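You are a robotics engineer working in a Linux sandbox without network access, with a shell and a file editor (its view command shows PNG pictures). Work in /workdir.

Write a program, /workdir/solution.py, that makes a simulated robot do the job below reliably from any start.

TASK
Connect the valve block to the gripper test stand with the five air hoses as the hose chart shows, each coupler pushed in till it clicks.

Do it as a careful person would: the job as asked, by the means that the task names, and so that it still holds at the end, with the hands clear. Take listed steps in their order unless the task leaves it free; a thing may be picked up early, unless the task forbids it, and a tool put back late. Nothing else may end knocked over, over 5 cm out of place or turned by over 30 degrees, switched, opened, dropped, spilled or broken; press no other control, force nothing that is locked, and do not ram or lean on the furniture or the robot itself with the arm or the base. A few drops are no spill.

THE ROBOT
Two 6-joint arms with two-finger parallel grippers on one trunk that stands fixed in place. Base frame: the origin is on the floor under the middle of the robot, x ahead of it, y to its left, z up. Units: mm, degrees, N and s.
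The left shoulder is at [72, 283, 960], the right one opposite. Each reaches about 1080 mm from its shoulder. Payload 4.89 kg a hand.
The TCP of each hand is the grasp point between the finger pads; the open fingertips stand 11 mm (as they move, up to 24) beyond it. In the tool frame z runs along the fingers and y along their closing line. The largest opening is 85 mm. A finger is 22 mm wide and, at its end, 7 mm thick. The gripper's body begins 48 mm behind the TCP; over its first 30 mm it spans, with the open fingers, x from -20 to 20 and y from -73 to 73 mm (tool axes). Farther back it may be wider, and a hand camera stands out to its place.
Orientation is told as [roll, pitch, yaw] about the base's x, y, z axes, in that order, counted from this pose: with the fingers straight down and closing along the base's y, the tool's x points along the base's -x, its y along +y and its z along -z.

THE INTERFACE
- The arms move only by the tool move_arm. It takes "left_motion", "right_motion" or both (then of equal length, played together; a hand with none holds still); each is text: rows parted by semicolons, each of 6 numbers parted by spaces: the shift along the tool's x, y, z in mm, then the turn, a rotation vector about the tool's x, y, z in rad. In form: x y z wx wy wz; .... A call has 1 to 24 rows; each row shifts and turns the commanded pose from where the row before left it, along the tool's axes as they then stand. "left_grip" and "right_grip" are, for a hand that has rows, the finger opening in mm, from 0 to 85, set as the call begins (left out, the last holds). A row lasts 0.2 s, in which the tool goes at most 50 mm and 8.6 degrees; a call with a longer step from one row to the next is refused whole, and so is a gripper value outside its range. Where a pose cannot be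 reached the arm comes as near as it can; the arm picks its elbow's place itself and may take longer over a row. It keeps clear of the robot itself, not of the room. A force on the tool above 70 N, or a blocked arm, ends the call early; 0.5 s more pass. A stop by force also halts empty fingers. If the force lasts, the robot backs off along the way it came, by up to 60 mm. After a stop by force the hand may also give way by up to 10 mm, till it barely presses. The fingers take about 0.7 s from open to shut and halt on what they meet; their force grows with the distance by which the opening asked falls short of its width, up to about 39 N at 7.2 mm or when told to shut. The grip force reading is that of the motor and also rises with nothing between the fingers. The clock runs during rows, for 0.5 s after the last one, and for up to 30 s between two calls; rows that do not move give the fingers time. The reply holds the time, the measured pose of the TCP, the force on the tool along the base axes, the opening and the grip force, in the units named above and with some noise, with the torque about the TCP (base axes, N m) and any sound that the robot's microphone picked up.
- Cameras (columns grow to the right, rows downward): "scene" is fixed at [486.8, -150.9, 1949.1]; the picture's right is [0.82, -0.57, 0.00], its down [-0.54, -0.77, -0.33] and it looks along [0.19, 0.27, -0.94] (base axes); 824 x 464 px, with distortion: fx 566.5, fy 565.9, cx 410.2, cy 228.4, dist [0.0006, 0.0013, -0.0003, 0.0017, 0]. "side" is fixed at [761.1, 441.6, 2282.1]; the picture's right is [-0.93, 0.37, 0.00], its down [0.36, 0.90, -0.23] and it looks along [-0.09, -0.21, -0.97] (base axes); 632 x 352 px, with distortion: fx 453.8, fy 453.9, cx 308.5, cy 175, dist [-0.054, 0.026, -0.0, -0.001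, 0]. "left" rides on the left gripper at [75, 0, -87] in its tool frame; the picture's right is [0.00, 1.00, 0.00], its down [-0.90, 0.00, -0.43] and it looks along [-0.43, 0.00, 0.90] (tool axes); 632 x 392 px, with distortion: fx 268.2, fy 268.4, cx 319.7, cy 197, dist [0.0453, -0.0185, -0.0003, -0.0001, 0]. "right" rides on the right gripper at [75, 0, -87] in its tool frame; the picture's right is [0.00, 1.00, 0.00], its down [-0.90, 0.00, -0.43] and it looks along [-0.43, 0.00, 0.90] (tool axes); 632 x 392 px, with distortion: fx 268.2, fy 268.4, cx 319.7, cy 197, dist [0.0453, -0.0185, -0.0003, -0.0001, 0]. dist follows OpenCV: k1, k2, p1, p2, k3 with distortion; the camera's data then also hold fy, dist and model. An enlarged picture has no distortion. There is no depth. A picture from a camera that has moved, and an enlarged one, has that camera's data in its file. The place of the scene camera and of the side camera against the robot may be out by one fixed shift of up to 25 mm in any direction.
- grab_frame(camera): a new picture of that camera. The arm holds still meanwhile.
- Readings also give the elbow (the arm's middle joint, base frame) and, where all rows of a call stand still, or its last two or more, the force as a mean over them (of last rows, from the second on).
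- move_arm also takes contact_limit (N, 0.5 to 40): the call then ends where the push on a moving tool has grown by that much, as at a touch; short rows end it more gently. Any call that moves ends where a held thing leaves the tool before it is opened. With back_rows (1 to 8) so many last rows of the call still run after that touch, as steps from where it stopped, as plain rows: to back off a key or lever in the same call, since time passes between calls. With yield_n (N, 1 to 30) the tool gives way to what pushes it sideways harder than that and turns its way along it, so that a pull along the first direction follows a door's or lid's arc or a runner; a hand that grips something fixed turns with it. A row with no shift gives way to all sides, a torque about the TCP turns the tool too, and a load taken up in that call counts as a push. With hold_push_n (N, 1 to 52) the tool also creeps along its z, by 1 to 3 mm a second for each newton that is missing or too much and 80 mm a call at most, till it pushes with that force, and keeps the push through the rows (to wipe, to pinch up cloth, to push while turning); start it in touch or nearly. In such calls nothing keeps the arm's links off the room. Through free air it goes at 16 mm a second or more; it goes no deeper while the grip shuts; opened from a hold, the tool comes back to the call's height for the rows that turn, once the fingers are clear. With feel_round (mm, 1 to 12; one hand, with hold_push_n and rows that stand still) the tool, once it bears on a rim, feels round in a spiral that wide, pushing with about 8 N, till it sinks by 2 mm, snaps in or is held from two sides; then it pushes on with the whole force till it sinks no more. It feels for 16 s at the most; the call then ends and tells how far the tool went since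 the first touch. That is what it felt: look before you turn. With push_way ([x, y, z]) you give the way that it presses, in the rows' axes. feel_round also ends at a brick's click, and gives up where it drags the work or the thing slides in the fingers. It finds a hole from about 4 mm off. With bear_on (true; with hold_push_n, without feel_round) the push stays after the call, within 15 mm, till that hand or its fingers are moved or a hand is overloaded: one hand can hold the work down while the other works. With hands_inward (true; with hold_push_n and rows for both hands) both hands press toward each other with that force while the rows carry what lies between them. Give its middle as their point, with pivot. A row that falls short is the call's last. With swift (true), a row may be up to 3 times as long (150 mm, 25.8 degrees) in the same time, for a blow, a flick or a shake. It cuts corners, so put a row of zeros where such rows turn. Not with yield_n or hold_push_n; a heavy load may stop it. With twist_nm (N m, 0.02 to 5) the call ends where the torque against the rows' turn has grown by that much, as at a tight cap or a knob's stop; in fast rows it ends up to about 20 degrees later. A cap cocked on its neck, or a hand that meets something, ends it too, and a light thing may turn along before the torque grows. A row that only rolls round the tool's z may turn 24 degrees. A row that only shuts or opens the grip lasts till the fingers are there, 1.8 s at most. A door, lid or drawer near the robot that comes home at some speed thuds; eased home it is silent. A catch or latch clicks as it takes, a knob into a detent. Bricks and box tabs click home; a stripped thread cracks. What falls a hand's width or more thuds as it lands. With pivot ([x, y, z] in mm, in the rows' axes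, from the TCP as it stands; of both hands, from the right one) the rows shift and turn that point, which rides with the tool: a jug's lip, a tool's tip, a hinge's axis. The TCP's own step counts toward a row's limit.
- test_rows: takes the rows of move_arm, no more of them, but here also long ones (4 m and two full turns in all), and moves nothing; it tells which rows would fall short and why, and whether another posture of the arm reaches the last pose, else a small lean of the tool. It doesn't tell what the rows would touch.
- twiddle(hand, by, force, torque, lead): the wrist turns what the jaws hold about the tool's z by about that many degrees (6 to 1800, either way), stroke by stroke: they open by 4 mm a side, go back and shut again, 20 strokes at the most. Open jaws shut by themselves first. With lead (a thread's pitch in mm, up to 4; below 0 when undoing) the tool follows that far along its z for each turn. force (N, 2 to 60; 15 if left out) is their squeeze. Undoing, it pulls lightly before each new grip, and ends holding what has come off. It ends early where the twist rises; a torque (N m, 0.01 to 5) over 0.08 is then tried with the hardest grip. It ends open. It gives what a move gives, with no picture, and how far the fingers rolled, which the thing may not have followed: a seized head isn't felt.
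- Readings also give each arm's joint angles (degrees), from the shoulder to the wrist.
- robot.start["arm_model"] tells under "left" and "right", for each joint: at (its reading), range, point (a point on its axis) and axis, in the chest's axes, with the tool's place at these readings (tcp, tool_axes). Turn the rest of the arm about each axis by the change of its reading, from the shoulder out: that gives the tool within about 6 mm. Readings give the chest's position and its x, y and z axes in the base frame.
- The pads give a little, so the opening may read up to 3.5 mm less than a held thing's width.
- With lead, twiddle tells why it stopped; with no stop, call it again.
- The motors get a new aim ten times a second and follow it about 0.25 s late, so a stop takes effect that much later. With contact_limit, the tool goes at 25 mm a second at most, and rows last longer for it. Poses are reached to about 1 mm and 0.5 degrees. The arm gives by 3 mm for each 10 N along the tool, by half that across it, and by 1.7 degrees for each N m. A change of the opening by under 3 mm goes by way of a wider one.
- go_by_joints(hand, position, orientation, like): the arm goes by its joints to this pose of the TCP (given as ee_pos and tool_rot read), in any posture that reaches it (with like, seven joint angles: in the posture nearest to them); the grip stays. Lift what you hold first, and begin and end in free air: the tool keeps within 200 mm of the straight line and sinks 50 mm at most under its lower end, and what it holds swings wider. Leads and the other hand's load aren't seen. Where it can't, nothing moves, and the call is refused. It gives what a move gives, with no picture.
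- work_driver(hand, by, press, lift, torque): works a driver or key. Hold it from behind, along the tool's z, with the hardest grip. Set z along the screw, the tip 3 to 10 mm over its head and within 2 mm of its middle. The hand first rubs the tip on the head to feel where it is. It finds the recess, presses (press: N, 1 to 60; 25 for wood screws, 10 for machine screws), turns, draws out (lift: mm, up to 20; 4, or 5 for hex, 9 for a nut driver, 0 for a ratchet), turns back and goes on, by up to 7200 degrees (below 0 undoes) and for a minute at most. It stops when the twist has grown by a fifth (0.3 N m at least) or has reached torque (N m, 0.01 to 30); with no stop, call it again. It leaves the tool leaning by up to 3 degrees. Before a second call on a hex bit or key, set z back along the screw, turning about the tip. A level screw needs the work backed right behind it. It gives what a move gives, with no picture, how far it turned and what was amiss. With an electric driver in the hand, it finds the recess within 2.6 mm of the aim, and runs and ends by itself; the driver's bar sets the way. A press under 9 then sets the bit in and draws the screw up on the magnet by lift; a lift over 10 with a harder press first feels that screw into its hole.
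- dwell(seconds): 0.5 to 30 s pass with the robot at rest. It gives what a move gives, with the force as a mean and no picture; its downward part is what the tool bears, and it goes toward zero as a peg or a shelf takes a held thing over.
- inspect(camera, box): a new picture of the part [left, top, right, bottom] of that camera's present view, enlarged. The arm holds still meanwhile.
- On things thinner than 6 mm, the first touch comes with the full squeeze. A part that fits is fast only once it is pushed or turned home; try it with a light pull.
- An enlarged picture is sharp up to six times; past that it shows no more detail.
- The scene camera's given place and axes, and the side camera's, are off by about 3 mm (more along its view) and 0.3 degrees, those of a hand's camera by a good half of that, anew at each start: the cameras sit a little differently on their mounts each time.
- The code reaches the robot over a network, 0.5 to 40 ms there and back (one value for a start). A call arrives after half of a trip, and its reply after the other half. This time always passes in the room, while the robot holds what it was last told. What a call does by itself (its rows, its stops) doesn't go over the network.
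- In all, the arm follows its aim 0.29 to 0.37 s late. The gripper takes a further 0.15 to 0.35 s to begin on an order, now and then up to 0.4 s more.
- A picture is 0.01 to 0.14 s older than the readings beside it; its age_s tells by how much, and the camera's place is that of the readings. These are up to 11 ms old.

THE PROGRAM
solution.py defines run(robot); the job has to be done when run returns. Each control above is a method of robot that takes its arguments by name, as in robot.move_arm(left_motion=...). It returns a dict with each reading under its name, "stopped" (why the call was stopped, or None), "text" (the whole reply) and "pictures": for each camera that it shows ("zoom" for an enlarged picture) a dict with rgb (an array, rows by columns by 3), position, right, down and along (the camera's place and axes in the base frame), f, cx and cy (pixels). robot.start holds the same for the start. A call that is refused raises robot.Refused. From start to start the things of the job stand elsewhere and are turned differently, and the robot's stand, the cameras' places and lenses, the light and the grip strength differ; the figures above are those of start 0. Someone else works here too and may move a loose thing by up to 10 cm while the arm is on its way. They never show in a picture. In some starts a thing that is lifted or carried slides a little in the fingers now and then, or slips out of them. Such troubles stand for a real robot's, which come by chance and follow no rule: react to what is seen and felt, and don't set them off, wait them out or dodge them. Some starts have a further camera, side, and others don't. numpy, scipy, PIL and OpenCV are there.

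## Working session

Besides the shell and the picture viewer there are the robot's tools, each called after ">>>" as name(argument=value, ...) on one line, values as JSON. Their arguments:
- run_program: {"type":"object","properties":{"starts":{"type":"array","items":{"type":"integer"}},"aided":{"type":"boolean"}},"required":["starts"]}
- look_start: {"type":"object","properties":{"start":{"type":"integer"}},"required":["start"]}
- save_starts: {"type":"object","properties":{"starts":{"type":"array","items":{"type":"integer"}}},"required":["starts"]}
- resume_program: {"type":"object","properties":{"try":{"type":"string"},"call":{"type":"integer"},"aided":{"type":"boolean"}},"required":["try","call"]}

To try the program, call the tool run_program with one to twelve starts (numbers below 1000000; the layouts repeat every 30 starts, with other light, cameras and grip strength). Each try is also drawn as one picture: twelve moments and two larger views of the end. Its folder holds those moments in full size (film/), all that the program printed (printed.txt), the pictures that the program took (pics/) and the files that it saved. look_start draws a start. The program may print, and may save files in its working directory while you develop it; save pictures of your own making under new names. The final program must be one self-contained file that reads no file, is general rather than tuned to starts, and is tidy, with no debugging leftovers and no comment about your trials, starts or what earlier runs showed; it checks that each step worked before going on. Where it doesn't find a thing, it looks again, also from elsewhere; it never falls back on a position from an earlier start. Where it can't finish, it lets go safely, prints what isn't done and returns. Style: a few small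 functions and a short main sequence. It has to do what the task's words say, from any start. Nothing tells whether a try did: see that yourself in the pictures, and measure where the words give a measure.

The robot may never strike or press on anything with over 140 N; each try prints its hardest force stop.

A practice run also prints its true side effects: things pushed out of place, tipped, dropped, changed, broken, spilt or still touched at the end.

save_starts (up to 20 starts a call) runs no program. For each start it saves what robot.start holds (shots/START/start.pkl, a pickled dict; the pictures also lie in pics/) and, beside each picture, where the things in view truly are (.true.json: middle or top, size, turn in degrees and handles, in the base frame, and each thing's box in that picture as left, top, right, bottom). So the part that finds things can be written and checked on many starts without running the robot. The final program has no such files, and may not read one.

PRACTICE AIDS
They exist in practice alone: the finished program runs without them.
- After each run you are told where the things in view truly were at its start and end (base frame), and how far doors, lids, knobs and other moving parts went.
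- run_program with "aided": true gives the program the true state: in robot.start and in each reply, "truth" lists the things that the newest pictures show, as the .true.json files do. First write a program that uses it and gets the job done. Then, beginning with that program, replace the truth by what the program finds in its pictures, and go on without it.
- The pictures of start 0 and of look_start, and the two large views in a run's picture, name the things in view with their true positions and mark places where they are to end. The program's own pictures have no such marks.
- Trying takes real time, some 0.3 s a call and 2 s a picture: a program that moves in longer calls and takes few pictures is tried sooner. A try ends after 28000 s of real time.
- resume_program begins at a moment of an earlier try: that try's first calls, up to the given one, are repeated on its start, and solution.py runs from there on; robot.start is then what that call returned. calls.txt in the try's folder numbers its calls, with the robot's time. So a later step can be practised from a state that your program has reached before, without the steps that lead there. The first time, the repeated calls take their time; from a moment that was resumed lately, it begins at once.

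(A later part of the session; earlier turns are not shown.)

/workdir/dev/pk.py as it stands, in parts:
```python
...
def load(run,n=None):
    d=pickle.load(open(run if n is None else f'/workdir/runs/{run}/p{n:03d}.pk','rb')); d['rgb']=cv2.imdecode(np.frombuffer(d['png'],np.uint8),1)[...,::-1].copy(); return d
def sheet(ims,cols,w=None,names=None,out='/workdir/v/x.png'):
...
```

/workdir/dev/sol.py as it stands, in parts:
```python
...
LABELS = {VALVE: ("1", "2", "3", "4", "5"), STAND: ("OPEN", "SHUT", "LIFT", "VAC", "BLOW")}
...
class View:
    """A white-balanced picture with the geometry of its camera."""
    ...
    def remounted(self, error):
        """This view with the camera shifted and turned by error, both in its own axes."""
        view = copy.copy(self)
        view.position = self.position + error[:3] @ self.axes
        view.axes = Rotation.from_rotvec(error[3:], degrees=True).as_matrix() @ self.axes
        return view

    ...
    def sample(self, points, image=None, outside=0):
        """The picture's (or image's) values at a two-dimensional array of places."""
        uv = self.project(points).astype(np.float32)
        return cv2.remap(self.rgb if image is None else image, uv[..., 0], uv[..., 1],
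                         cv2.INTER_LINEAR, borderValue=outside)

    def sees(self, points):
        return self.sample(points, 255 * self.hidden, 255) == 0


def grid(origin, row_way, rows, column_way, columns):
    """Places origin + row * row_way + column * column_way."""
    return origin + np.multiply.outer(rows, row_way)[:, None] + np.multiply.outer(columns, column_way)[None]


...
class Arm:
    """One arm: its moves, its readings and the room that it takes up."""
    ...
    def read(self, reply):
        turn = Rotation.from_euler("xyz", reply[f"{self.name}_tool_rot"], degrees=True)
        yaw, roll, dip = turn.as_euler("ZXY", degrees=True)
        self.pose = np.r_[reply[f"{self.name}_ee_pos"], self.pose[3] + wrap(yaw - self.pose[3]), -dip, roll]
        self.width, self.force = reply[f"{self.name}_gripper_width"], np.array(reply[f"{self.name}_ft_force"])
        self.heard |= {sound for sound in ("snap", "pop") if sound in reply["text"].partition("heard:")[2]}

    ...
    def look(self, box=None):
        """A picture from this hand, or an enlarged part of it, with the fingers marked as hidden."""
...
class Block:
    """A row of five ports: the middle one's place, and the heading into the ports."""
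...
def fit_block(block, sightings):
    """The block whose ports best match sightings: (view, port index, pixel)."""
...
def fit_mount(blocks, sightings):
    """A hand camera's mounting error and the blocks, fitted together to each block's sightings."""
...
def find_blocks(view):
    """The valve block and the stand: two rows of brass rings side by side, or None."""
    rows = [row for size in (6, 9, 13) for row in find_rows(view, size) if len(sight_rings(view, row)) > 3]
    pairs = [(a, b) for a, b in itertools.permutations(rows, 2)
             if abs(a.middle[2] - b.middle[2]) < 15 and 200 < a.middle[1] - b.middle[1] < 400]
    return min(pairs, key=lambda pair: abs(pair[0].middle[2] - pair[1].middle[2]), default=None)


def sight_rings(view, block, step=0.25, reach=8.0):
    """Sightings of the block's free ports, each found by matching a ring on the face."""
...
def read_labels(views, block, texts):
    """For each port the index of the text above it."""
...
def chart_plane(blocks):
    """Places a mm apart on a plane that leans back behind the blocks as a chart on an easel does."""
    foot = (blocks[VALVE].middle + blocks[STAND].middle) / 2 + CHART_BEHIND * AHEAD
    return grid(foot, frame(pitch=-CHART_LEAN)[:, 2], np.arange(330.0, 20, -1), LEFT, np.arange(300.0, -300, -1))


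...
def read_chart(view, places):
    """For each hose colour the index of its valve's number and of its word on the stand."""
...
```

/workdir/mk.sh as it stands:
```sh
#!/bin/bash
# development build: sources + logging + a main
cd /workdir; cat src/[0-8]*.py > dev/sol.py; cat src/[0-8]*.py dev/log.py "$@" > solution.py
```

```bash
cd /workdir; cat src/50_plan.py
```

```text
# ---------------------------------------------------------------- planning

OPENING, HOSE_OPENING, GRIP_BEHIND, FINGER_THICKNESS = 20.0, 14.0, 2.0, 7.0
HOVER, CARRY, SIGHTING, FINGER_WAY = 120.0, 64.0, 55.0, 18.0
# How the hand may stand to what it grips, the handiest first: pitch, roll, skew, and how far the fingertips
# stay over the table.  Raised fingertips take a coupler without the hoses that lie next to it.
FLIPS = (0, 180, -180)
PLUG_STANCES = [(pitch, roll, 0, 0) for roll in (0, 5, -5) for pitch in (6, 14)]
UPRIGHT_STANCES = list(itertools.product((0, 10, -10, 20, 30), [0], FLIPS, [0]))
SHIFT_STANCES = (UPRIGHT_STANCES + list(itertools.product((0, 14, -14), (9, -9), FLIPS, [0]))
                 + list(itertools.product((0, 7, -7), [0], FLIPS, [3.6])))
HOSE_STANCES = UPRIGHT_STANCES + [(pitch, 0, flip + skew, 0) for pitch in (20, 30, 40)
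                                  for skew in (25, -25, 45, -45) for flip in FLIPS]


@dataclass(eq=False)
class End:
    """An end of a hose: the block that it is meant for, its coupler's pose, and places along the hose."""
    colour: str
    block: int
    middle: np.ndarray
    yaw: float
    hose: np.ndarray = None
    in_sight: bool = True

    @property
    def key(self):
        return self.colour, self.block

    @property
    def side(self):
        """The sign of y on the side of its partner that this end belongs on."""
        return 1 if self.block == VALVE else -1

    @property
    def tail(self):
        return self.middle + RELIEF_END * heading(self.yaw)

    def box(self):
        return Box(self.middle, self.yaw, (RELIEF_END, -7, -AXIS_HEIGHT), (COLLAR_FRONT, 7, AXIS_HEIGHT))


@dataclass
class Grasp:
    """A grip on an end at place, which lies so far behind the coupler's middle and heads along yaw."""
    arm: Arm
    end: End
    place: np.ndarray
    yaw: float
    behind: float
    pitch: float = 0.0
    roll: float = 0.0
    skew: float = 0.0
    raised: float = 0.0

    @property
    def on_hose(self):
        return self.behind > BODY_HALF

    @property
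    def slant(self):
        return abs(np.sin(np.radians(self.skew)))

    @property
    def opening(self):
        return HOSE_OPENING + 25 * self.slant if self.on_hose else OPENING

    @property
    def room_needed(self):
        return 2.0 if self.raised else self.opening / 2 + FINGER_THICKNESS + PAD_HALF * self.slant

    def room(self, table):
        middle = self.place if self.on_hose else self.place + self.behind * heading(self.yaw)
        return table.finger_room(self.end.colour, middle, self.yaw, self.on_hose)

    def pose(self):
        """The hand's pose for this grip; a hose is gripped with the fingertips' lowest corners."""
        upward = tool(0, self.pitch, self.roll)[2]
        height, corner = (HOSE_RADIUS, (PAD_HALF - 2) * np.sign(self.pitch)) if self.on_hose else (AXIS_HEIGHT, 0)
        lowest = np.abs(upward) @ (PAD_HALF, self.opening / 2 + FINGER_THICKNESS, FINGERTIP)
        offset = (corner, 0, (height - self.raised - lowest - upward[0] * corner) / upward[2])
        return pose_at(self.place + (height - AXIS_HEIGHT) * UP, offset, self.yaw + self.skew, self.pitch, self.roll)

    def at(self, middle, yaw):
        """The same grip with the coupler lying elsewhere."""
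        return replace(self, place=middle - self.behind * heading(yaw), yaw=yaw)

    def tip(self, pose):
        """Where the pin's tip is in tool axes, if the fingers shut at pose."""
        tip = (self.place + (PIN_TIP + self.behind) * heading(self.yaw) - pose[:3]) @ tool(*pose[3:])
        return tip * (1, 0, 1)

    def holds(self):
        """Whether the fingers are as far apart as what they grip is thick."""
        return 1 < self.arm.width < 5.5 if self.on_hose else 10.5 < self.arm.width < 15.5

    def is_like(self, other):
        return self.raised == other.raised and np.linalg.norm(self.place - other.place) < 15


@dataclass
class Move:
    """A grasp, the same grip where it is to be let go (with none, it goes into its port), and how high it travels."""
    grasp: Grasp
    release: Grasp = None
    height: float = CARRY


def wound(yaw, block):
    """A coupler's heading, counted so that turning it back to zero puts no loop into its hose."""
    return wrap(yaw - 60) + 60 if block == VALVE else wrap(yaw + 60) - 60


def hose_curve(a, b):
    """A guess at the places along a hose between the ends a and b."""
    t, handles = np.linspace(0, 1, 45)[:, None], np.arange(20.0, 330, 15)[:, None, None]
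    curves = ((1 - t) ** 3 * a.tail + 3 * t * (1 - t) ** 2 * (a.tail - handles * heading(a.yaw))
              + t ** 3 * b.tail + 3 * t ** 2 * (1 - t) * (b.tail - handles * heading(b.yaw)))
    lengths = np.linalg.norm(np.diff(curves, axis=1), axis=2).sum(1)
    return curves[np.abs(lengths - HOSE_LENGTH).argmin()]


def apart(a, b):
    """The distance between places as seen from above."""
    return np.linalg.norm((a - b)[..., :2], axis=-1)


def gap_to(curve, places):
    return apart(places[..., None, :], curve).min(-1, initial=1000)


def gap_to_hull(curves, places):
    """How far places lie outside the area that the curves span."""
    if not curves:
        return np.full(len(places), np.inf)
    sides = spatial.ConvexHull(np.concatenate(curves)[:, :2]).equations
    return (places[:, :2] @ sides[:, :2].T + sides[:, 2]).max(1)


def turning(hose):
    """By how much a hose turns to the left along its way; zero if only a part of it is known."""
    steps = np.diff(hose, axis=0)
    return wrap(np.diff(bearing(steps))).sum() * (np.linalg.norm(steps, axis=1).sum() > 0.9 * HOSE_LENGTH)


def drag(moved, other):
    """How far a loose end is pulled along when the other end of its hose is put at moved."""
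    bend = np.abs(wrap(moved.yaw - bearing(moved.tail - other.tail)))
    return np.maximum(apart(moved.tail, other.tail) + 0.75 * bend - 400, 0)


def first(things):
    return next(filter(None, things), None)


class Planner:
    """Knows what is plugged in and what lies where, and chooses the next move."""

    def __init__(self, arms, blocks, bench, ports):
        self.arms, self.blocks, self.bench, self.ports = arms, blocks, bench, ports
        self.plugged, self.ends, self.table, self.order = set(), [], None, ()
        self.moved, self.failed = collections.defaultdict(list), []
        self.crowding = False

    def seat(self, colour, block):
        """That end as it sits in its port."""
        port, yaw = self.blocks[block].port(self.ports[colour, block]), self.blocks[block].yaw
        return End(colour, block, port - COLLAR_FRONT * heading(yaw), yaw)

    def arc(self, colour):
        """Where that hose will lie once it is connected."""
        return hose_curve(self.seat(colour, VALVE), self.seat(colour, STAND))

    def ends_of(self, colour):
        return [end for end in self.ends if end.colour == colour]

    def partner(self, end):
        return first(other for other in self.ends_of(end.colour) if other.block != end.block) or self.seat(
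            end.colour, 1 - end.block)

    def covered_by(self, curve, colour):
        """The loose couplers of other hoses that a hose along curve would lie on or next to."""
        return [end for end in self.ends if end.colour != colour and gap_to(curve, end.middle) < 30]

    def fixtures(self):
        return [box for block in self.blocks for box in block.boxes()]

    def obstacles(self, arm, *ignored):
        """What this arm has to keep clear of, but for some loose ends."""
        idle = [Box(other.home[:3], 0, (-150, -100, -30), (60, 100, 400)) for other in self.arms if other is not arm]
        ends = [self.seat(*key) for key in self.plugged] + [e for e in self.ends if e.in_sight and e not in ignored]
        return self.bench.boxes + self.fixtures() + idle + [end.box() for end in ends]

    # What the arms can do

    def least_gap(self, grasp):
        """The least gap round the arm on its way down to the grasp."""
        poses = np.array([shifted(grasp.pose(), height * UP) for height in (0, 30, 60, 90, HOVER)])
        return grasp.arm.clearance(poses, self.obstacles(grasp.arm, grasp.end)).min()

    def within_reach(self, end, middles, yaws):
        """For each of these ways that the coupler might lie, whether an arm could get at it."""
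        poses = np.c_[middles + (FINGERTIP - AXIS_HEIGHT) * UP, yaws, np.tile(PLUG_STANCES[0][:2], (len(yaws), 1))]
        gaps = [[arm.clearance(shifted(poses, height * UP), self.obstacles(arm, end)) for height in (0, HOVER)]
                for arm in self.arms]
        return np.min(gaps, axis=1).max(0) > 5

    def grasps_at(self, end, site, stances):
        """The grips at a site (place, yaw, behind) that the fingers and an arm have room for."""
        room = np.inf if self.crowding else Grasp(self.arms[0], end, *site).room(self.table)
        for stance, arm in itertools.product(stances, self.arms):
            grasp = Grasp(arm, end, *site, *stance)
            if (self.bench.margin(grasp.place) > 15 and room > grasp.room_needed + 1.5
                    and not any(map(grasp.is_like, self.failed)) and self.least_gap(grasp) > 3):
                yield grasp

    def coupler_grasps(self, end, stances):
        if end.in_sight:
            yield from self.grasps_at(end, (end.middle - GRIP_BEHIND * heading(end.yaw), end.yaw, GRIP_BEHIND), stances)

    def hose_grasps(self, end):
        hose = end.hose
        for i in range(4, min(len(hose) - 3, 50), 2):
            site = hose[i], end.yaw + wrap(bearing(hose[i - 2] - hose[i + 2]) - end.yaw), 5.0 * i - RELIEF_END
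            yield from itertools.islice(self.grasps_at(end, site, HOSE_STANCES), 3)

    def lift(self, grasp):
        """The poses that take a gripped coupler out from under any hose over its pin, up, and off the blocks."""
        drawn_back = shifted(grasp.pose(), 18 * (UP - heading(grasp.yaw)))
        pose = shifted(drawn_back, (CARRY - 18) * UP)
        clear = min(block.middle[0] for block in self.blocks) - SIGHTING - PIN_TIP
        return [grasp.pose(), drawn_back, pose, np.r_[min(pose[0], clear), pose[1:]]]

    def approach(self, grasp, tip):
        """The poses in front of the port, far and near, with the pin's tip at that place in the hand."""
        seat, boxes = self.seat(*grasp.end.key), self.obstacles(grasp.arm, grasp.end)
        inward = heading(seat.yaw)
        port = seat.middle + COLLAR_FRONT * inward
        places = (port - SIGHTING * inward + (CARRY + AXIS_HEIGHT - PORT_HEIGHT) * UP, port - 5 * inward)
        ways = ([pose_at(place, tip, seat.yaw, grasp.pitch, roll) for place in places] for roll in (0, 7, -7, 14, -14))
        return first(way for way in ways if grasp.arm.least_gap([*way, shifted(way[-1], 12 * inward)], boxes) > 0)

    def delivery(self, move):
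        """The poses from the grasp to the release."""
        up = [shifted(move.grasp.pose(), move.height * UP)] if move.grasp.on_hose else self.lift(move.grasp)
        return [*up, shifted(move.release.pose(), move.height * UP), move.release.pose()]

    def can_deliver(self, move):
        arm, way = move.grasp.arm, [*self.delivery(move), shifted(move.release.pose(), HOVER * UP)]
        return arm.least_gap(way, self.obstacles(arm, *(self.ends if move.grasp.on_hose else [move.grasp.end]))) > 1

    # The three kinds of move

    def plug_move(self, end):
        """A move that takes the end straight into its port, or None."""
        for grasp in [] if self.crowding else self.coupler_grasps(end, PLUG_STANCES):
            poses = self.approach(grasp, grasp.tip(grasp.pose()))
            if poses and grasp.arm.least_gap([*self.lift(grasp), poses[0]], self.obstacles(grasp.arm, end)) > 1:
                return Move(grasp)
        return None

    def spots(self, end, earlier):
        """Free places to lay the end down at, the best first: new ones, away from where the earlier hoses hang."""
        other, seat = self.partner(end), self.seat(*end.key)
        arcs = [self.arc(colour) for colour in COLOURS if colour in earlier or not self.ends_of(colour)]
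        tried = np.reshape([move.release.place for move in self.moved[end.key]], (-1, 3))
        places = np.tile(self.table.places[::15, ::15].reshape(-1, 3), (2, 1))
        room = np.tile(self.table.room(end.colour)[::15, ::15].ravel(), 2)
        span, away = apart(places, other.middle), wound(bearing(places - other.middle), end.block)
        share = np.maximum(np.minimum(span / 370, 1), np.repeat((0.0, 1.0), len(places) // 2))
        spot = replace(end, middle=places, yaw=share * np.clip(away, -110, 110))
        cost = (0.3 * apart(places, seat.middle) + 0.15 * apart(places, end.middle) + 0.3 * np.abs(spot.yaw)
                + 6 * np.maximum(50 - room, 0) + 8 * np.maximum(50 - gap_to_hull(arcs, places), 0)
                + 3 * drag(spot, other) + 2 * np.maximum(90 - gap_to(tried, places), 0))
        free = ((room > 22) & (self.bench.margin(places) > 50) & (places[:, 0] < seat.middle[0] - 55) & (span > 60)
                & (apart(places, end.middle) > 28) & (end.side * (places - other.middle)[:, 1] > 25))
        if other.key in self.plugged:
            free &= span < 350
        else:
            other_seat = self.seat(*other.key)
            cost += 3 * np.maximum(end.side * (other_seat.middle - places)[:, 1] + 40, 0) + 2 * drag(other_seat, spot)
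        free[free] = self.within_reach(end, places[free], spot.yaw[free])
        rated = []
        for i in np.flatnonzero(free)[np.argsort(cost[free])][:80]:
            moved = replace(end, middle=places[i], yaw=spot.yaw[i])
            curve = hose_curve(moved, other)
            overhang = max(-self.bench.margin(curve).min(), 0)
            crossed = sum(gap_to(e.hose, curve).min() < 7 for e in self.ends if e.colour in earlier)
            rated.append((cost[i] + 150 * len(self.covered_by(curve, end.colour)) + 40 * crossed + 2 * overhang, moved))
        return [moved for _, moved in sorted(rated, key=lambda pair: pair[0])]

    def shift_move(self, end, *keep_clear):
        """A move that lays the coupler down in the open, clear of the hoses that go in before it, or None."""
        grasps = list(itertools.islice(self.coupler_grasps(end, SHIFT_STANCES), 6))
        spots = self.spots(end, self.order[:self.order.index(end.colour)] + keep_clear) if grasps else []
        moves = (Move(grasp, grasp.at(spot.middle, spot.yaw)) for spot in spots for grasp in grasps)
        return first(filter(self.can_deliver, moves))

    def pulls(self, end):
        """Ways to draw the end along by its hose: the cost, the move, and the coupler's pose after it.

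        The fingers stay just over the table where nothing is in their way, and else go over the other hoses.
        """
        other, room = self.partner(end), self.table.room(end.colour)
        ways = range(-80, 81, 20) if end.middle[0] < self.bench.front + 30 else range(100, 261, 20)
        for grasp, way, length in itertools.product(self.hose_grasps(end), ways, range(45, 260, 25)):
            place = grasp.place + length * heading(way)
            yaw = grasp.yaw + wrap(bearing(end.middle - place) - grasp.yaw)
            middle, drawn = place + grasp.behind * heading(yaw), apart(place, end.middle) - grasp.behind
            slack = HOSE_LENGTH + BODY_HALF - grasp.behind - apart(place, other.tail)
            if drawn < 30 or self.bench.margin(place) < 20 or (slack < 50 and other.key in self.plugged):
                continue
            *passed, landing = self.table.at(room, np.array([[*np.linspace(grasp.place, place, 20)[2:], middle]]))[0]
            if passed[-1] > FINGER_WAY:
                low, pushed = min(passed) > FINGER_WAY, apart(grasp.place, other.tail) - apart(place, other.tail)
                cost = (0.3 * grasp.behind + 0.2 * (length + abs(yaw - grasp.yaw)) + abs(grasp.pitch) - 50 * low
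                        + max(pushed, 0) - 0.5 * min(slack, 0) - 4 * min(landing, 34))
                release = replace(grasp, place=place, yaw=grasp.yaw + np.clip(yaw - grasp.yaw, -40, 40))
                yield cost, Move(grasp, release, 8 if low else 50), middle, yaw

    def pull_move(self, end):
        """A move that draws a coupler which cannot be gripped into the open by its hose, or None."""
        options = list(self.pulls(end))
        if not options:
            return None
        costs, moves, middles, yaws = zip(*options)
        costs = costs - 120 * self.within_reach(end, np.array(middles), yaws)
        return first(filter(self.can_deliver, (moves[i] for i in np.argsort(costs))))

    # Choosing

    def make_way(self, end, *keep_clear):
        """Shifts the end, or pulls it if shifting is not possible or has been done several times."""
        kinds = [lambda: self.shift_move(end, *keep_clear), lambda: self.pull_move(end)]
        shifts = sum(not move.grasp.on_hose for move in self.moved[end.key][-3:])
        return first(kind() for kind in kinds[::-1 if shifts == 3 else 1])

    def strain(self, end):
        """How far plugging this end in first would drag its partner along; passing over it counts for more."""
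        seat, other = self.seat(*end.key), self.partner(end)
        ahead, aside, _ = seat.middle - other.middle
        return drag(seat, other) + 1000 * (end.side * aside < 55 - 0.3 * np.clip(ahead, 50, 250))

    def steps(self, colour):
        """The moves that would bring this hose on, the most pressing first; None for one that is not possible.

        Couplers that the hose would cover are laid aside, and both its ends are got ready before one is plugged in.
        """
        for end in self.covered_by(self.arc(colour), colour):
            if len(self.moved[end.key]) < 2:
                yield self.make_way(end, colour)
        end, *others = sorted(self.ends_of(colour), key=self.strain)
        plug = self.plug_move(end)
        if plug is None:
            yield self.make_way(end)
        elif others and self.strain(end) > 45 and len(self.moved[end.key]) < 4:
            yield self.shift_move(end)
        for other in others:
            if len(self.moved[other.key]) < 4 and not self.plug_move(other):
                yield self.make_way(other)
        yield plug

    def hindrance(self, colour, later):
        """How awkward it is to connect a hose before a later one."""
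        ends, later_ends, layer = self.ends_of(colour), self.ends_of(later), self.table.layers[later]
        gaps = gap_to(self.arc(colour), np.array([end.middle for end in later_ends]))
        near = np.arange(-16.0, 17)
        beset = sum(self.table.patch(layer, end.middle, end.yaw, near, near).sum() > 20 for end in ends)
        underneath = self.table.at(layer, ends[0].hose[None]).max() > 0.5
        way = sum(apart(end.middle, self.seat(*end.key).middle) for end in ends)
        return (np.clip((42 - gaps) / 20, 0, 1).sum() + 0.6 * beset + 0.4 * underneath + 0.002 * way
                + 20 * (len(later_ends) == 1))

    def choose(self, stuck):
        """The next move, taking the hoses one at a time in the order in which they hinder each other least.

        When stuck once, the fingers may push other hoses aside; when stuck twice, a begun hose is left for later.
        """
        self.crowding = stuck == 1
        colours = [colour for colour in COLOURS if self.ends_of(colour)]
        costs = {pair: self.hindrance(*pair) for pair in itertools.permutations(colours, 2)}
        self.order = min(itertools.permutations(colours),
                         key=lambda order: sum(costs[pair] for pair in itertools.combinations(order, 2)))
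        begun = [colour for colour in self.order if len(self.ends_of(colour)) == 1 and stuck < 2]
        return first(move for colour in begun or self.order for move in self.steps(colour))
```

```bash
cd /workdir; cat src/60_work.py src/80_main.py; cat dev/log.py
```

```text
# ---------------------------------------------------------------- looking round

MIDDLE_OF_PICTURE, HALVES_OF_PICTURE = (140, 90, 500, 313), [(0, 0, 330, 290), (302, 0, 632, 290)]
SIGHTS = [(0, 6), (-35, 20), (35, 20), (0, 40)]
LOOKOUTS = [(-155, -15, 325), (-120, 110, 330), (-150, -110, 310)]


def between(blocks):
    return (blocks[VALVE].middle + blocks[STAND].middle) / 2


def locate_blocks(arm):
    """Looks ahead, from several places if need be, till both blocks are found."""
    for x, y, z, pitch in [(600, 130, 1120, 45), (520, 130, 1150, 45), (620, 20, 1120, 50), (620, 240, 1120, 50)]:
        arm.go(np.array([x, y, z, 0, pitch, 0.0]), grip=85, rest=2)
        view = arm.look()
        blocks = find_blocks(view)
        if blocks:
            return [fit_block(block, sight_rings(view, block)) for block in blocks]
    raise Trouble("the valve block and the stand were not found")


def look_at_ports(arm, block):
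    """Close views of a block's ports from four sides."""
    views = []
    for yaw, pitch in SIGHTS:
        arm.go(pose_at(block.middle - 8 * UP, CAMERA + 230 * CAMERA_WAY, block.yaw + yaw, pitch), grip=85, rest=2)
        views.append(arm.look(MIDDLE_OF_PICTURE))
    return views


def calibrate(arm, blocks):
    """Learns the mounting error of the hand's camera; gives the blocks as measured, and their views."""
    views = [look_at_ports(arm, block) for block in blocks]
    sightings = [[seen for view in some for seen in sight_rings(view, block)] for some, block in zip(views, blocks)]
    if min(map(len, sightings)) < 10:
        raise Trouble(f"the {arm.name} hand does not see the ports")
    arm.mount, blocks = fit_mount(blocks, sightings)
    return blocks, [[view.remounted(arm.mount) for view in some] for some in views]


def look_at_chart(arm, blocks):
    """Reads the chart behind the blocks, from several places if need be."""
    for offset in [(-180, 0, 235), (-180, 70, 250), (-180, -70, 250), (-240, 0, 260)]:
        arm.go(pose_at(between(blocks) + offset, pitch=60), rest=2)
        with contextlib.suppress(Trouble):
            return read_chart(arm.look((140, 60, 500, 283)), chart_plane(blocks))
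    raise Trouble("the hose chart could not be read")


def set_up(robot):
    """Measures the blocks and the bench, and reads from the chart which end goes into which port."""
    left, right = arms = Arm(robot, "left"), Arm(robot, "right")
    right.go(right.home)
    blocks, views = calibrate(left, locate_blocks(left))
    labels = [list(read_labels(views[block], blocks[block], LABELS[block])) for block in (VALVE, STAND)]
    ports = {(colour, block): labels[block].index(texts[block])
             for colour, texts in look_at_chart(left, blocks).items() for block in (VALVE, STAND)}
    left.go(pose_at(between(blocks) + (-165, -15, 300), pitch=-5), grip=4, rest=2)
    bench = find_bench(left.look(), *blocks)
    left.go(left.home)
    calibrate(right, blocks[STAND:])
    log('SETUP', blocks, left.mount, right.mount, ports, bench.height, bench.front, bench.left, bench.right)  #DBG
    return Planner(arms, blocks, bench, ports)


def travel(plan, arm, goal, **options):
    """Takes a hand to goal by a free way, after sending the other one home."""
    for other in plan.arms:
        if other is not arm and np.abs(other.aim - other.home).max() > 10:
            other.travel(other.home, plan.obstacles(other))
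    arm.travel(goal, plan.obstacles(arm), **options)


def look_from(plan, pose, opening, *parts):
    """Enlarged parts of the view from pose, or from as near to it as a hand gets."""
    goals = {arm: arm.nearest(pose, plan.obstacles(arm)) for arm in plan.arms}
    arm = max(goals, key=lambda arm: (arm.least_gap([goals[arm]], plan.obstacles(arm)) > 0,
                                      goals[arm][0] + 15 * arm.side))
    travel(plan, arm, goals[arm], grip=opening, rest=2)
    return [arm.look(part) for part in parts]


def map_table(plan, views, low, high):
    for view, box in itertools.product(views, plan.fixtures() + [plan.seat(*key).box() for key in plan.plugged]):
        view.hide(box.corners())
    return Map(views, plan.bench, low, high)


def survey(plan, first):
    """Maps the table and notes the loose ends, from the first lookout and from more while one is not in sight."""
    bench, views = plan.bench, []
    for offset in np.roll(LOOKOUTS, -first, axis=0):
        with contextlib.suppress(Trouble):
            views = look_from(plan, pose_at(between(plan.blocks) + offset, pitch=-5), 4, *HALVES_OF_PICTURE) + views
            plan.table = map_table(plan, views, (bench.front, bench.right), (bench.back, bench.left))
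            plan.ends = [end for colour in COLOURS for end in loose_ends(plan, colour, views[0])]
            if sum(end.in_sight for end in plan.ends) + len(plan.plugged) == len(plan.ports):
                return
    if not views:
        raise Trouble("no hand gets to a place from which to see the table")


def loose_ends(plan, colour, view):
    """The hose's ends that are not plugged in.  One that is out of sight is found by following the hose.

    The end for the valve block is the one that lies to the left, and from which the hose bends to the left.
    """
    table, blocks = plan.table, [block for block in (VALVE, STAND) if (colour, block) not in plan.plugged]
    found = [(place, yaw, table.trace(colour, place + RELIEF_END * heading(yaw), yaw + 180), True)
             for place, yaw in (table.couplers(colour)[:len(blocks)] if blocks else [])]
    if len(found) == len(blocks) - 1:
        if found:
            hose = found[0][2]
        else:
            seat = plan.seat(colour, 1 - blocks[0])
            ray = seat.tail - view.position
            hose = table.trace(colour, view.position + ray * (table.origin[2] - view.position[2]) / ray[2], seat.yaw + 180)
        if len(hose) > 12:
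            found.append((hose[-1], bearing(hose[-1] - hose[-5]), hose[::-1], False))
    if len(found) < len(blocks):
        return []
    found.sort(key=lambda end: -end[0][1] - 0.5 * turning(end[2]))
    return [End(colour, block, place, wound(yaw, block), hose, in_sight)
            for block, (place, yaw, hose, in_sight) in zip(blocks, found)]


def is_seated(plan, seat, view):
    """Whether the view shows that coupler's rear end, as far as it stands out against the table, in its place."""
    ports = Map([view], plan.bench, seat.middle - 60, seat.middle + 60, PORT_HEIGHT)
    hidden = PORT_HEIGHT * (seat.middle[0] + COLLAR_FRONT - view.position[0]) / (view.position[2] - plan.bench.height)
    likeness, middle, _ = ports.fit_coupler(seat.colour, seat.middle, [seat.yaw], 6, int(COLLAR_FRONT - hidden) - 3)
    log('   seated', seat.key, round(likeness, 2), middle - seat.middle, int(COLLAR_FRONT - hidden) - 3)  #DBG
    return likeness > 0.55 and np.linalg.norm(middle - seat.middle) < 4.5


def check_ports(plan):
    """Looks down on the couplers that clicked, and strikes off those that no longer sit in their ports."""
    for index, block in enumerate(plan.blocks):
        view, = look_from(plan, pose_at(block.middle + (-85, 0, 200), CAMERA), 85, MIDDLE_OF_PICTURE)
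        view.hide(block.boxes()[0].corners())
        plan.plugged -= {key for key in plan.plugged if key[1] == index and not is_seated(plan, plan.seat(*key), view)}


# ---------------------------------------------------------------- handling

MOST_MOVES, LIGHT_GRIP = 60, 9.5


def look_closer(plan, grasp):
    """The grasp as corrected by a picture from right above it."""
    table = map_table(plan, [grasp.arm.look()], grasp.place - 90, grasp.place + 90)
    if grasp.on_hose:
        fit, place, yaw = table.fit_hose(grasp.end.colour, grasp.place, grasp.yaw)
        found = [(place, yaw)] if fit > 0.3 else []
    else:
        found = [(middle - grasp.behind * heading(yaw), yaw) for middle, yaw in table.couplers(grasp.end.colour)]
    for place, yaw in found:
        closer = replace(grasp, place=place, yaw=grasp.yaw + wrap(yaw - grasp.yaw))
        if np.linalg.norm(place - grasp.place) < 30: log('   closer', place, round(yaw), 'was', grasp.place, round(grasp.yaw), 'room', round(closer.room(table) - grasp.room_needed, 1), 'was', round(grasp.room(plan.table) - grasp.room_needed, 1), 'gap', round(plan.least_gap(closer), 1))  #DBG
        if (apart(place, grasp.place) < 20 and abs(closer.yaw - grasp.yaw) < 30 and plan.least_gap(closer) > 0
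                and (plan.crowding or closer.room(table) >= closer.room_needed)):
            return closer
    raise Trouble("it does not lie as expected")


def pick_up(plan, grasp):
    """Lowers the fingers round the end till they touch down, and grips it; gives the grasp as it was made."""
    arm = grasp.arm
    travel(plan, arm, shifted(grasp.pose(), HOVER * UP), grip=grasp.opening, rest=2)
    grasp = look_closer(plan, grasp)
    pose = grasp.pose()
    arm.go(shifted(pose, HOVER * UP), shifted(pose, 18 * UP), pace=25)
    arm.bring((0, 0, 0), pose[:3] + 15 * UP, 1.0)
    arm.move(shifted(arm.aim, -(18 + grasp.raised) * UP), pace=1.8, contact_limit=3)
    log('   down', arm.pose - pose)  #DBG
    if arm.pose[2] > pose[2] + 2.5:
        raise Trouble("the fingers met something")
    if grasp.raised and arm.pose[2] < pose[2] - grasp.raised / 2:
        arm.bring((0, 0, 0), np.r_[pose[:2], arm.pose[2] + grasp.raised - 0.7], 0.6)
        log('   raised', arm.pose - pose)  #DBG
    arm.grip(LIGHT_GRIP if grasp.raised else 0)
    if not grasp.holds():
        raise Trouble(f"the fingers shut to {arm.width} mm")
    return grasp


def lay_down(grasp, *way):
    """Follows the way as far as no hose holds the hand back, and lowers what is held till it touches down."""
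    arm = grasp.arm
    arm.move(*way[:-1], shifted(way[-1], 8 * UP), pace=5, contact_limit=6)
    if arm.width > 1:
        arm.move(np.r_[arm.aim[:2], way[-1][2] + 1, arm.aim[3:]], pace=2.5, contact_limit=4)
    if not grasp.holds():
        raise Trouble("it slipped out of the fingers")


def let_go(plan, arm):
    """Opens the fingers a little and rises clear of everything, giving way to a hose that clings to them."""
    boxes, lowest = plan.obstacles(arm, *plan.ends), plan.bench.height + FINGERTIP
    if arm.width < OPENING - 2:
        arm.grip(OPENING + 14 * (arm.width < 6 and arm.least_gap([arm.aim], boxes) > 10))
    if arm.pose[2] > lowest + 30:
        arm.move(shifted(arm.aim, -7 * AHEAD), pace=5, contact_limit=4)
    for _ in range(5):
        rise = (lowest + HOVER - arm.pose[2]) * UP
        way = shifted(arm.aim, 0.4 * rise), arm.nearest(shifted(arm.aim, rise), boxes)
        if rise[2] < 20 or not arm.move(*way, pace=5, contact_limit=4):
            return
        log('   clings', arm.force)  #DBG
        slack = shifted(arm.aim, 20 * heading(bearing(arm.force)))
        if arm.force @ arm.force > 4 and arm.least_gap([arm.aim, slack], boxes) > 1:
            arm.move(slack, pace=5, contact_limit=6)


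def push_home(grasp, tip, port, inward):
    """Pushes the pin into the port, feeling round for it if it meets the rim; tells whether it clicked.

    A coupler whose hose held its tail off the table sits nose down in the fingers, so one that sticks is levelled.
    """
    arm = grasp.arm

    def depth():
        return (arm.place_of(tip) - port) @ inward

    arm.heard.discard("snap")
    arm.bring(tip, port - 4 * inward, 0.6)
    log('   before', arm.place_of(tip) - port)  #DBG
    arm.move(shifted(arm.aim, 20 * inward), pace=1.2, contact_limit=14, rest=2)
    log('   pushed', arm.place_of(tip) - port, arm.heard)  #DBG
    if "snap" not in arm.heard and depth() < 4 and grasp.holds():
        way = inward @ tool(*arm.pose[3:])
        arm.play(np.zeros((2, 6)), hold_push_n=20, feel_round=5, push_way=way.round(4).tolist())
        arm.aim = arm.pose
        log('   felt', arm.place_of(tip) - port, arm.heard)  #DBG
    for nose_up in (4, 6, 7):
        if "snap" not in arm.heard and depth() > 3 and grasp.holds():
            levelled = pose_at(arm.place_of(tip), tip, *(arm.aim[3:] + (0, nose_up, 0)))
            arm.move(levelled, shifted(levelled, (17 - depth()) * inward), pace=1.2, contact_limit=24, rest=2)
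            log('   pushed on', arm.place_of(tip) - port, arm.heard)  #DBG
    return "snap" in arm.heard


def plug_in(plan, grasp):
    """Takes the gripped coupler into its port; if it does not click, lays it back where it was."""
    arm, seat, lift = grasp.arm, plan.seat(*grasp.end.key), plan.lift(grasp)
    tip, inward = grasp.tip(arm.pose), heading(seat.yaw)
    poses = plan.approach(grasp, tip)
    if poses and not arm.move(*lift[1:], poses[0], pace=22, rest=2) and grasp.holds():
        arm.look((255, 195, 385, 300))  #DBG
        arm.go(shifted(poses[1], -4 * inward), pace=20)
        if push_home(grasp, tip, seat.middle + COLLAR_FRONT * inward, inward):
            plan.plugged.add(seat.key)
            return
        arm.move(shifted(arm.aim, -18 * inward), poses[0], pace=10)
        arm.look((255, 195, 385, 300))  #DBG
    if poses and grasp.holds():
        lay_down(grasp, *lift[::-1])
    raise Trouble("the coupler did not get into its port")


def carry_out(plan, move):
    """Makes a move and tells whether it worked; the hand ends open and clear whatever comes of it."""
    try:
        grasp = pick_up(plan, move.grasp)
        if move.release is None:
            plug_in(plan, grasp)
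        else:
            plan.moved[grasp.end.key].append(move)
            lay_down(grasp, *plan.delivery(replace(move, grasp=grasp)))
        return True
    except Trouble:
        log('TROUBLE', __import__('sys').exc_info()[1])  #DBG
        return False
    finally:
        let_go(plan, move.grasp.arm)


def all_seated(plan):
    """Whether the job is done; the ports are looked at when it seems so, or when something was heard to pop."""
    if len(plan.plugged) == len(plan.ports) or any("pop" in arm.heard for arm in plan.arms):
        for arm in plan.arms:
            arm.heard.clear()
        check_ports(plan)
    return len(plan.plugged) == len(plan.ports)


def connect(plan):
    """Looks and makes one move at a time, till all ten couplers are seen to sit in their ports.

    A grip that failed is not tried again as long as there are others from any lookout.
    """
    idle = 0
    for _ in range(MOST_MOVES):
        survey(plan, idle)
        log('ENDS', *[f'{e.colour}{e.block}:{e.middle[0]:.0f},{e.middle[1]:.0f},{e.yaw:.0f}' + '?' * (not e.in_sight) for e in plan.ends])  #DBG
        move = plan.choose(stuck=idle // len(LOOKOUTS))
        if move: g, r = move.grasp, move.release; log('MOVE', _, g.end.key, g.arm.name, g.place, round(g.yaw), 'behind', g.behind, g.pitch, g.roll, g.skew, 'raised', g.raised, 'to', r and (r.place, round(r.yaw), move.height), *plan.order, 'crowding' * plan.crowding)  #DBG
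        else: log('IDLE')  #DBG
        if move and not carry_out(plan, move):
            plan.failed.append(move.grasp)
        else:
            idle = 0 if move else idle + 1
            if idle % len(LOOKOUTS) == 0:
                plan.failed.clear()
        if all_seated(plan):
            return
        if idle == 3 * len(LOOKOUTS):
            raise Trouble("no way was found to get at the remaining ends")
    raise Trouble("too many moves went wrong")


def run(robot):
    robot = Spy(robot)  #DBG
    try:
        plan = set_up(robot)
    except Trouble as trouble:
        print(f"No hose is connected: {trouble}.")
        return
    try:
        connect(plan)
        print("All five hoses are connected as the chart shows.")
    except Trouble as trouble:
        undone = [f"{colour} at the {BLOCK_NAMES[block]}" for colour, block in plan.ports.keys() - plan.plugged]
        print(f"Stopped, as {trouble}.  Not plugged in: {', '.join(sorted(undone)) or 'none that is known'}.")
    with contextlib.suppress(Trouble):
        travel(plan, plan.arms[0], plan.arms[0].home)
    log('DONE', len(plan.plugged))  #DBG
# ---- development logging (not part of the final program)
import pickle, os
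np.set_printoptions(precision=1, suppress=True, linewidth=200)
LOG = open('log.txt', 'a')
def log(*a):
    print(*a, file=LOG, flush=True)
class Spy:
    def __init__(s, robot): s.r, s.start, s.Refused, s.n, s.k, s.last = robot, robot.start, robot.Refused, 0, 0, robot.start
    def __getattr__(s, name):
        def call(**kw):
            r = getattr(s.r, name)(**kw); s.k += 1
            if 'left_ee_pos' in r: s.last = r
            if 'truth' in r: s.truth = r['truth']
            if name in ('grab_frame', 'inspect'):
                s.n += 1; p = list(r['pictures'].values())[0]; side = kw['camera']
                d = {k: v for k, v in p.items() if k != 'rgb'}
                d.update(side=side, ee=s.last[side + '_ee_pos'], rot=s.last[side + '_tool_rot'], width=s.last[side + '_gripper_width'], truth=r.get('truth'), box=kw.get('box'),
                         png=cv2.imencode('.png', p['rgb'][..., ::-1])[1].tobytes())
                pickle.dump(d, open(f'p{s.n:03d}.pk', 'wb')); log(f'  [{s.k}] picture {s.n} {side} {kw.get("box")}')
            elif name == 'move_arm':
                side = 'left' if 'left_motion' in kw else 'right'
                extra = [l[:110] for l in r['text'].split('\n') if not l.startswith(('left_', 'right_', 'chest', 't:', 'left joints', 'right joints'))]
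                log(f'  [{s.k}] t={r["t"]:.0f} {side[0]} rows={kw[side + "_motion"].count(";") + 1}', {k: v for k, v in kw.items() if 'motion' not in k} or '', r[side + '_ee_pos'], r[side + '_tool_rot'],
                    'f', r.get(side + '_mean force', r[side + '_ft_force']), 'w', r[side + '_gripper_width'], r[side + '_gripper_force'], *extra)
            return r
        return call
```

```bash
cd /workdir; ls dev runs | head -120; cat dev/st_signs.py dev/pk.py; grep -A6 "signs" runs/023_start161/log.txt | head -40; grep "picture" runs/023_start161/log.txt | head -20
```

```text
dev:
all_sim.sh
base0.py
cache_ends.py
cross.py
faces.pk
geo.py
lay.py
log.py
m_cal.py
m_small.py
m_survey.py
mont.py
ov.py
pk.py
rechoose.py
replay.py
sm.py
sol.py
src_v1
st_push.py
st_raised.py
st_roles.py
st_second.py
st_signs.py
t_cal.py
t_chart.py
t_chart0.py
t_close.py
t_col.py
t_dbg.py
t_map.py
t_ortho.py
t_plan.py
t_reach.py
t_rig.py
t_room.py
t_seat.py
t_sim.py
t_x.py
t_y.py
truth.py

runs:
003_start0
004_start0
005_start0
006_start1
007_start0
008_start1
009_start0
009_start1
009_start10
009_start11
009_start2
009_start3
009_start4
009_start5
009_start6
009_start7
009_start8
009_start9
010_start12
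010_start13
010_start14
010_start15
010_start16
010_start17
010_start18
010_start19
010_start20
010_start21
010_start22
010_start23
011_start19
012_start13
012_start15
012_start16
012_start17
012_start19
012_start20
013_start17
014_start17
015_start0
015_start1
015_start17
015_start2
016_start17
017_start24
017_start25
017_start26
017_start27
017_start28
017_start29
017_start30
017_start31
017_start32
017_start33
017_start34
017_start35
018_start24
018_start25
018_start26
018_start27
018_start28
018_start30
018_start31
018_start33
018_start34
018_start35
019_start36
019_start38
019_start40
019_start44
019_start45
019_start46
019_start50
019_start52
019_start54
019_start55
import glob,re,numpy as np,itertools
P=np.array(list(itertools.permutations(range(5))))
rows=[]
for f in sorted(glob.glob('runs/0[12]*_start*/log.txt')):
    L=open(f).read()
    for k,m in enumerate(re.finditer(r'signs (\[.*?\]) \n \[\[(.*?)\]\]',L,re.S)):
        M=np.array(re.findall(r'-?\d+\.?\d*',m[2]),float).reshape(5,5); s=np.sort(M[np.arange(5),P].sum(1))
        t=P[M[np.arange(5),P].sum(1).argmax()]
        rows.append((s[-1]-s[-2],f[5:-8],k,m[1],M[np.arange(5),t]))
print(len(rows),set((r[2],r[3]) for r in rows))
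for r in sorted(rows,key=lambda r:r[0])[:10]: print(round(r[0],2),*r[1:])
for r in sorted(rows,key=lambda r:r[4].min())[:10]: print(round(r[0],2),*r[1:])
import pickle,cv2,numpy as np,sys,glob
def load(run,n=None):
    d=pickle.load(open(run if n is None else f'/workdir/runs/{run}/p{n:03d}.pk','rb')); d['rgb']=cv2.imdecode(np.frombuffer(d['png'],np.uint8),1)[...,::-1].copy(); return d
def sheet(ims,cols,w=None,names=None,out='/workdir/v/x.png'):
    o=[]
    w=w or ims[0].shape[1]; h=max(int(i.shape[0]*w/i.shape[1]) for i in ims)
    for k,im in enumerate(ims):
        im=np.clip(im,0,255).astype(np.uint8); im=cv2.resize(im,(w,int(im.shape[0]*w/im.shape[1])),interpolation=cv2.INTER_AREA)
        t=np.zeros((h,w,3),np.uint8); t[:im.shape[0]]=im[...,::-1]
        if names: cv2.putText(t,str(names[k]),(4,14),0,.5,(255,0,255))
        o.append(t)
    while len(o)%cols: o.append(o[0]*0)
    cv2.imwrite(out,np.vstack([np.hstack(o[i:i+cols]) for i in range(0,len(o),cols)]))
if __name__=='__main__':
    # pk.py cols width run:n,n,n ...
    ims,names=[],[]
    for a in sys.argv[3:]:
        run,ns=a.split(':')
        for n in ns.split(','): ims.append(load(run,int(n))['rgb']); names.append(run[-8:]+':'+n)
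    sheet(ims,int(sys.argv[1]),int(sys.argv[2]),names)
   signs [0 1 2 3 4] 
 [[ 0.12  0.37  0.05 -0.09 -0.04]
 [ 0.21  0.88  0.53 -0.08  0.03]
 [ 0.47  0.5   0.92  0.11  0.5 ]
 [ 0.35 -0.05  0.19  0.87  0.17]
 [ 0.23  0.12  0.55 -0.04  0.87]]
   signs [0 1 2 3 4] 
 [[ 0.87  0.02  0.2  -0.13 -0.06]
 [-0.05  0.93  0.13  0.24  0.11]
 [ 0.12  0.14  0.96 -0.08 -0.  ]
 [-0.13  0.25 -0.07  0.86 -0.06]
 [-0.02  0.13  0.06 -0.06  0.81]]
  [20] t=31 l rows=8  [664.3, 177.3, 1145.4] [-0.1, -59.9, 0.3] f [-0.73, 0.2, 0.48] w 85.4 0.0
--
   signs [0 1 2 3 4] 
 [[ 0.77  0.34  0.36  0.42 -0.01]
 [ 0.33  0.93  0.48 -0.11  0.05]
 [ 0.53  0.49  0.88  0.19  0.45]
 [ 0.47  0.13  0.36  0.72  0.32]
 [ 0.28  0.17  0.59  0.11  0.84]]
   signs [1 0 3 4 2] 
 [[-0.04  0.61  0.21  0.16  0.09]
 [ 0.65 -0.02  0.17 -0.16 -0.01]
 [-0.08  0.19 -0.21  0.69  0.06]
 [-0.01  0.22  0.14 -0.    0.71]
 [ 0.08  0.07  0.7  -0.05 -0.12]]
  [22] t=34 l rows=11 {'left_grip': 4} [679.6, 159.4, 1209.5] [0.1, 4.7, 0.0] f [-1.23, 0.06, 0.61] w 4.4 0.0
  [3] picture 1 left None
  [5] picture 2 left [140, 90, 500, 313]
  [7] picture 3 left [140, 90, 500, 313]
  [9] picture 4 left [140, 90, 500, 313]
  [11] picture 5 left [140, 90, 500, 313]
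  [13] picture 6 left [140, 90, 500, 313]
  [15] picture 7 left [140, 90, 500, 313]
  [17] picture 8 left [140, 90, 500, 313]
  [19] picture 9 left [140, 90, 500, 313]
  [21] picture 10 left [140, 60, 500, 283]
  [23] picture 11 left None
  [26] picture 12 right [140, 90, 500, 313]
  [28] picture 13 right [140, 90, 500, 313]
  [30] picture 14 right [140, 90, 500, 313]
  [32] picture 15 right [140, 90, 500, 313]
  [35] picture 16 left [0, 0, 330, 290]
  [36] picture 17 left [302, 0, 632, 290]
  [38] picture 18 left None
  [53] picture 19 left [0, 0, 330, 290]
  [54] picture 20 left [302, 0, 632, 290]
```

```bash
cd /workdir; ./mk.sh; cat > dev/t_lab.py <<'E'
import sys,glob,re,pickle,os
sys.path.insert(0,'/workdir/dev')
import numpy as np, cv2
import sol as S
from pk import load, sheet
S.log=lambda *a:None
def prep(run):
    c=f'/tmp/lab_{run}.pk'
    if os.path.exists(c): return pickle.load(open(c,'rb'))
    v0=S.View(load(run,1)); blocks=S.find_blocks(v0)
    if not blocks: return None
    blocks=[S.fit_block(b,S.sight_rings(v0,b)) for b in blocks]
    views=[[S.View(load(run,n)) for n in r] for r in ((2,3,4,5),(6,7,8,9))]
    sight=[[s for v in some for s in S.sight_rings(v,b)] for some,b in zip(views,blocks)]
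    mount,blocks=S.fit_mount(blocks,sight)
    out=[(b.middle,b.yaw) for b in blocks],mount
    pickle.dump(out,open(c,'wb')); return out
def get(run):
    p=prep(run)
    if not p: return None
    bl,mount=p; blocks=[S.Block(*b) for b in bl]
    views=[]
    for r in ((2,3,4,5),(6,7,8,9)):
        vs=[]
        for n in r:
            d=load(run,n); v=S.View(d).remounted(mount)
            arm=S.Arm.__new__(S.Arm); arm.name=d['side']; arm.pose=np.zeros(6); arm.heard=set()
            arm.read({f"{arm.name}_tool_rot":d['rot'],f"{arm.name}_ee_pos":d['ee'],f"{arm.name}_gripper_width":d['width'],f"{arm.name}_ft_force":[0,0,0],'text':''})
            arm.mount=mount; arm.call=lambda *a,**k:{'pictures':{'zoom':d}}
            vs.append(arm.look((0,0,1,1)))
        views.append(vs)
    return blocks,views
if __name__=='__main__':
    ims=[]
    for run in sys.argv[1:]:
        blocks,views=get(run); b=blocks[0]
        for v in views[0]:
            pl=S.grid(b.middle,S.UP,np.arange(40.,5,-.3),b.left,np.arange(110,-110,-.3))
            im=v.sample(pl).copy(); im[~v.sees(pl)]*=.6
            for i in range(5):
                c=int((110-(2-i)*40)/.3); cv2.rectangle(im,(c-30,int(8/.3)),(c+30,int(26.5/.3)),(255,0,0),1)
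            ims.append(im)
    sheet(ims,2)
E
python dev/t_lab.py 023_start161 023_start162 023_start163
```

```text
(no output)
```

View /workdir/v/x.png

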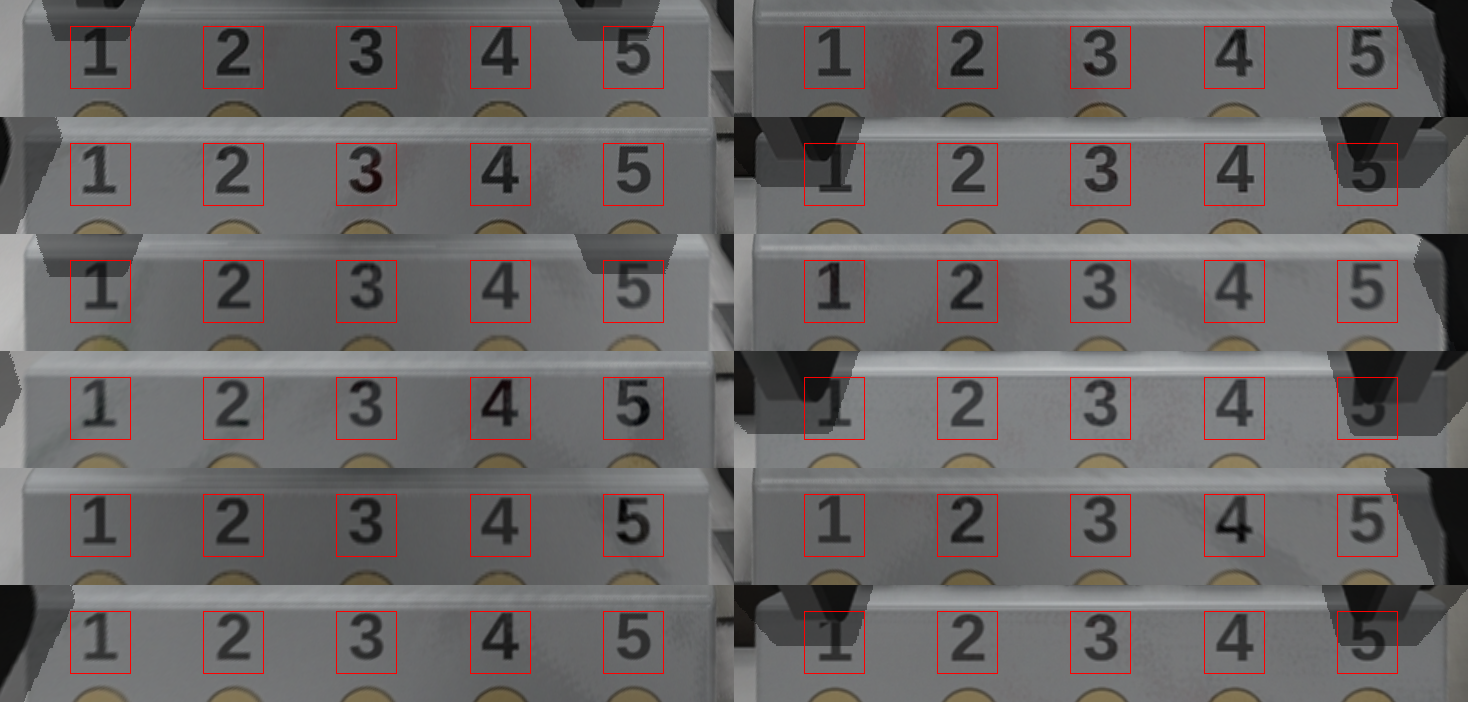

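```bash
cd /workdir; cat > dev/t_lab2.py <<'E'
import sys,glob,itertools,pickle,os
sys.path.insert(0,'/workdir/dev')
import numpy as np, cv2
import sol as S
from t_lab import get, load
from multiprocessing import Pool
P=np.array(list(itertools.permutations(range(5))))
def patches(run):
    c=f'/tmp/pat_{run}.pk'
    if os.path.exists(c): return pickle.load(open(c,'rb'))
    try:
        blocks,views=get(run)
    except Exception as e: return None
    got=[]
    S.likeness_to=lambda texts,patch:(got.append((texts,patch)),np.zeros(5))[1]
    S.best_order=lambda l:np.arange(5)
    for b in (0,1): S.read_labels(views[b],blocks[b],S.LABELS[b])
    try: S.read_chart(S.View(load(run,10)).remounted(pickle.load(open(f'/tmp/lab_{run}.pk','rb'))[1]),S.chart_plane(blocks))
    except S.Trouble as t: print(run,t); return None
    pickle.dump(got,open(c,'wb')); return got
if __name__=='__main__':
    runs=[os.path.basename(d) for d in sorted(glob.glob('runs/02[0-9]_start*'))]
    with Pool(8) as p: r=p.map(patches,runs)
    print(len(runs),sum(x is not None for x in r))
E
nproc; time python dev/t_lab2.py
```

```text
2
48 48
real	1m25.091s
user	2m18.932s
sys	0m19.107s
```

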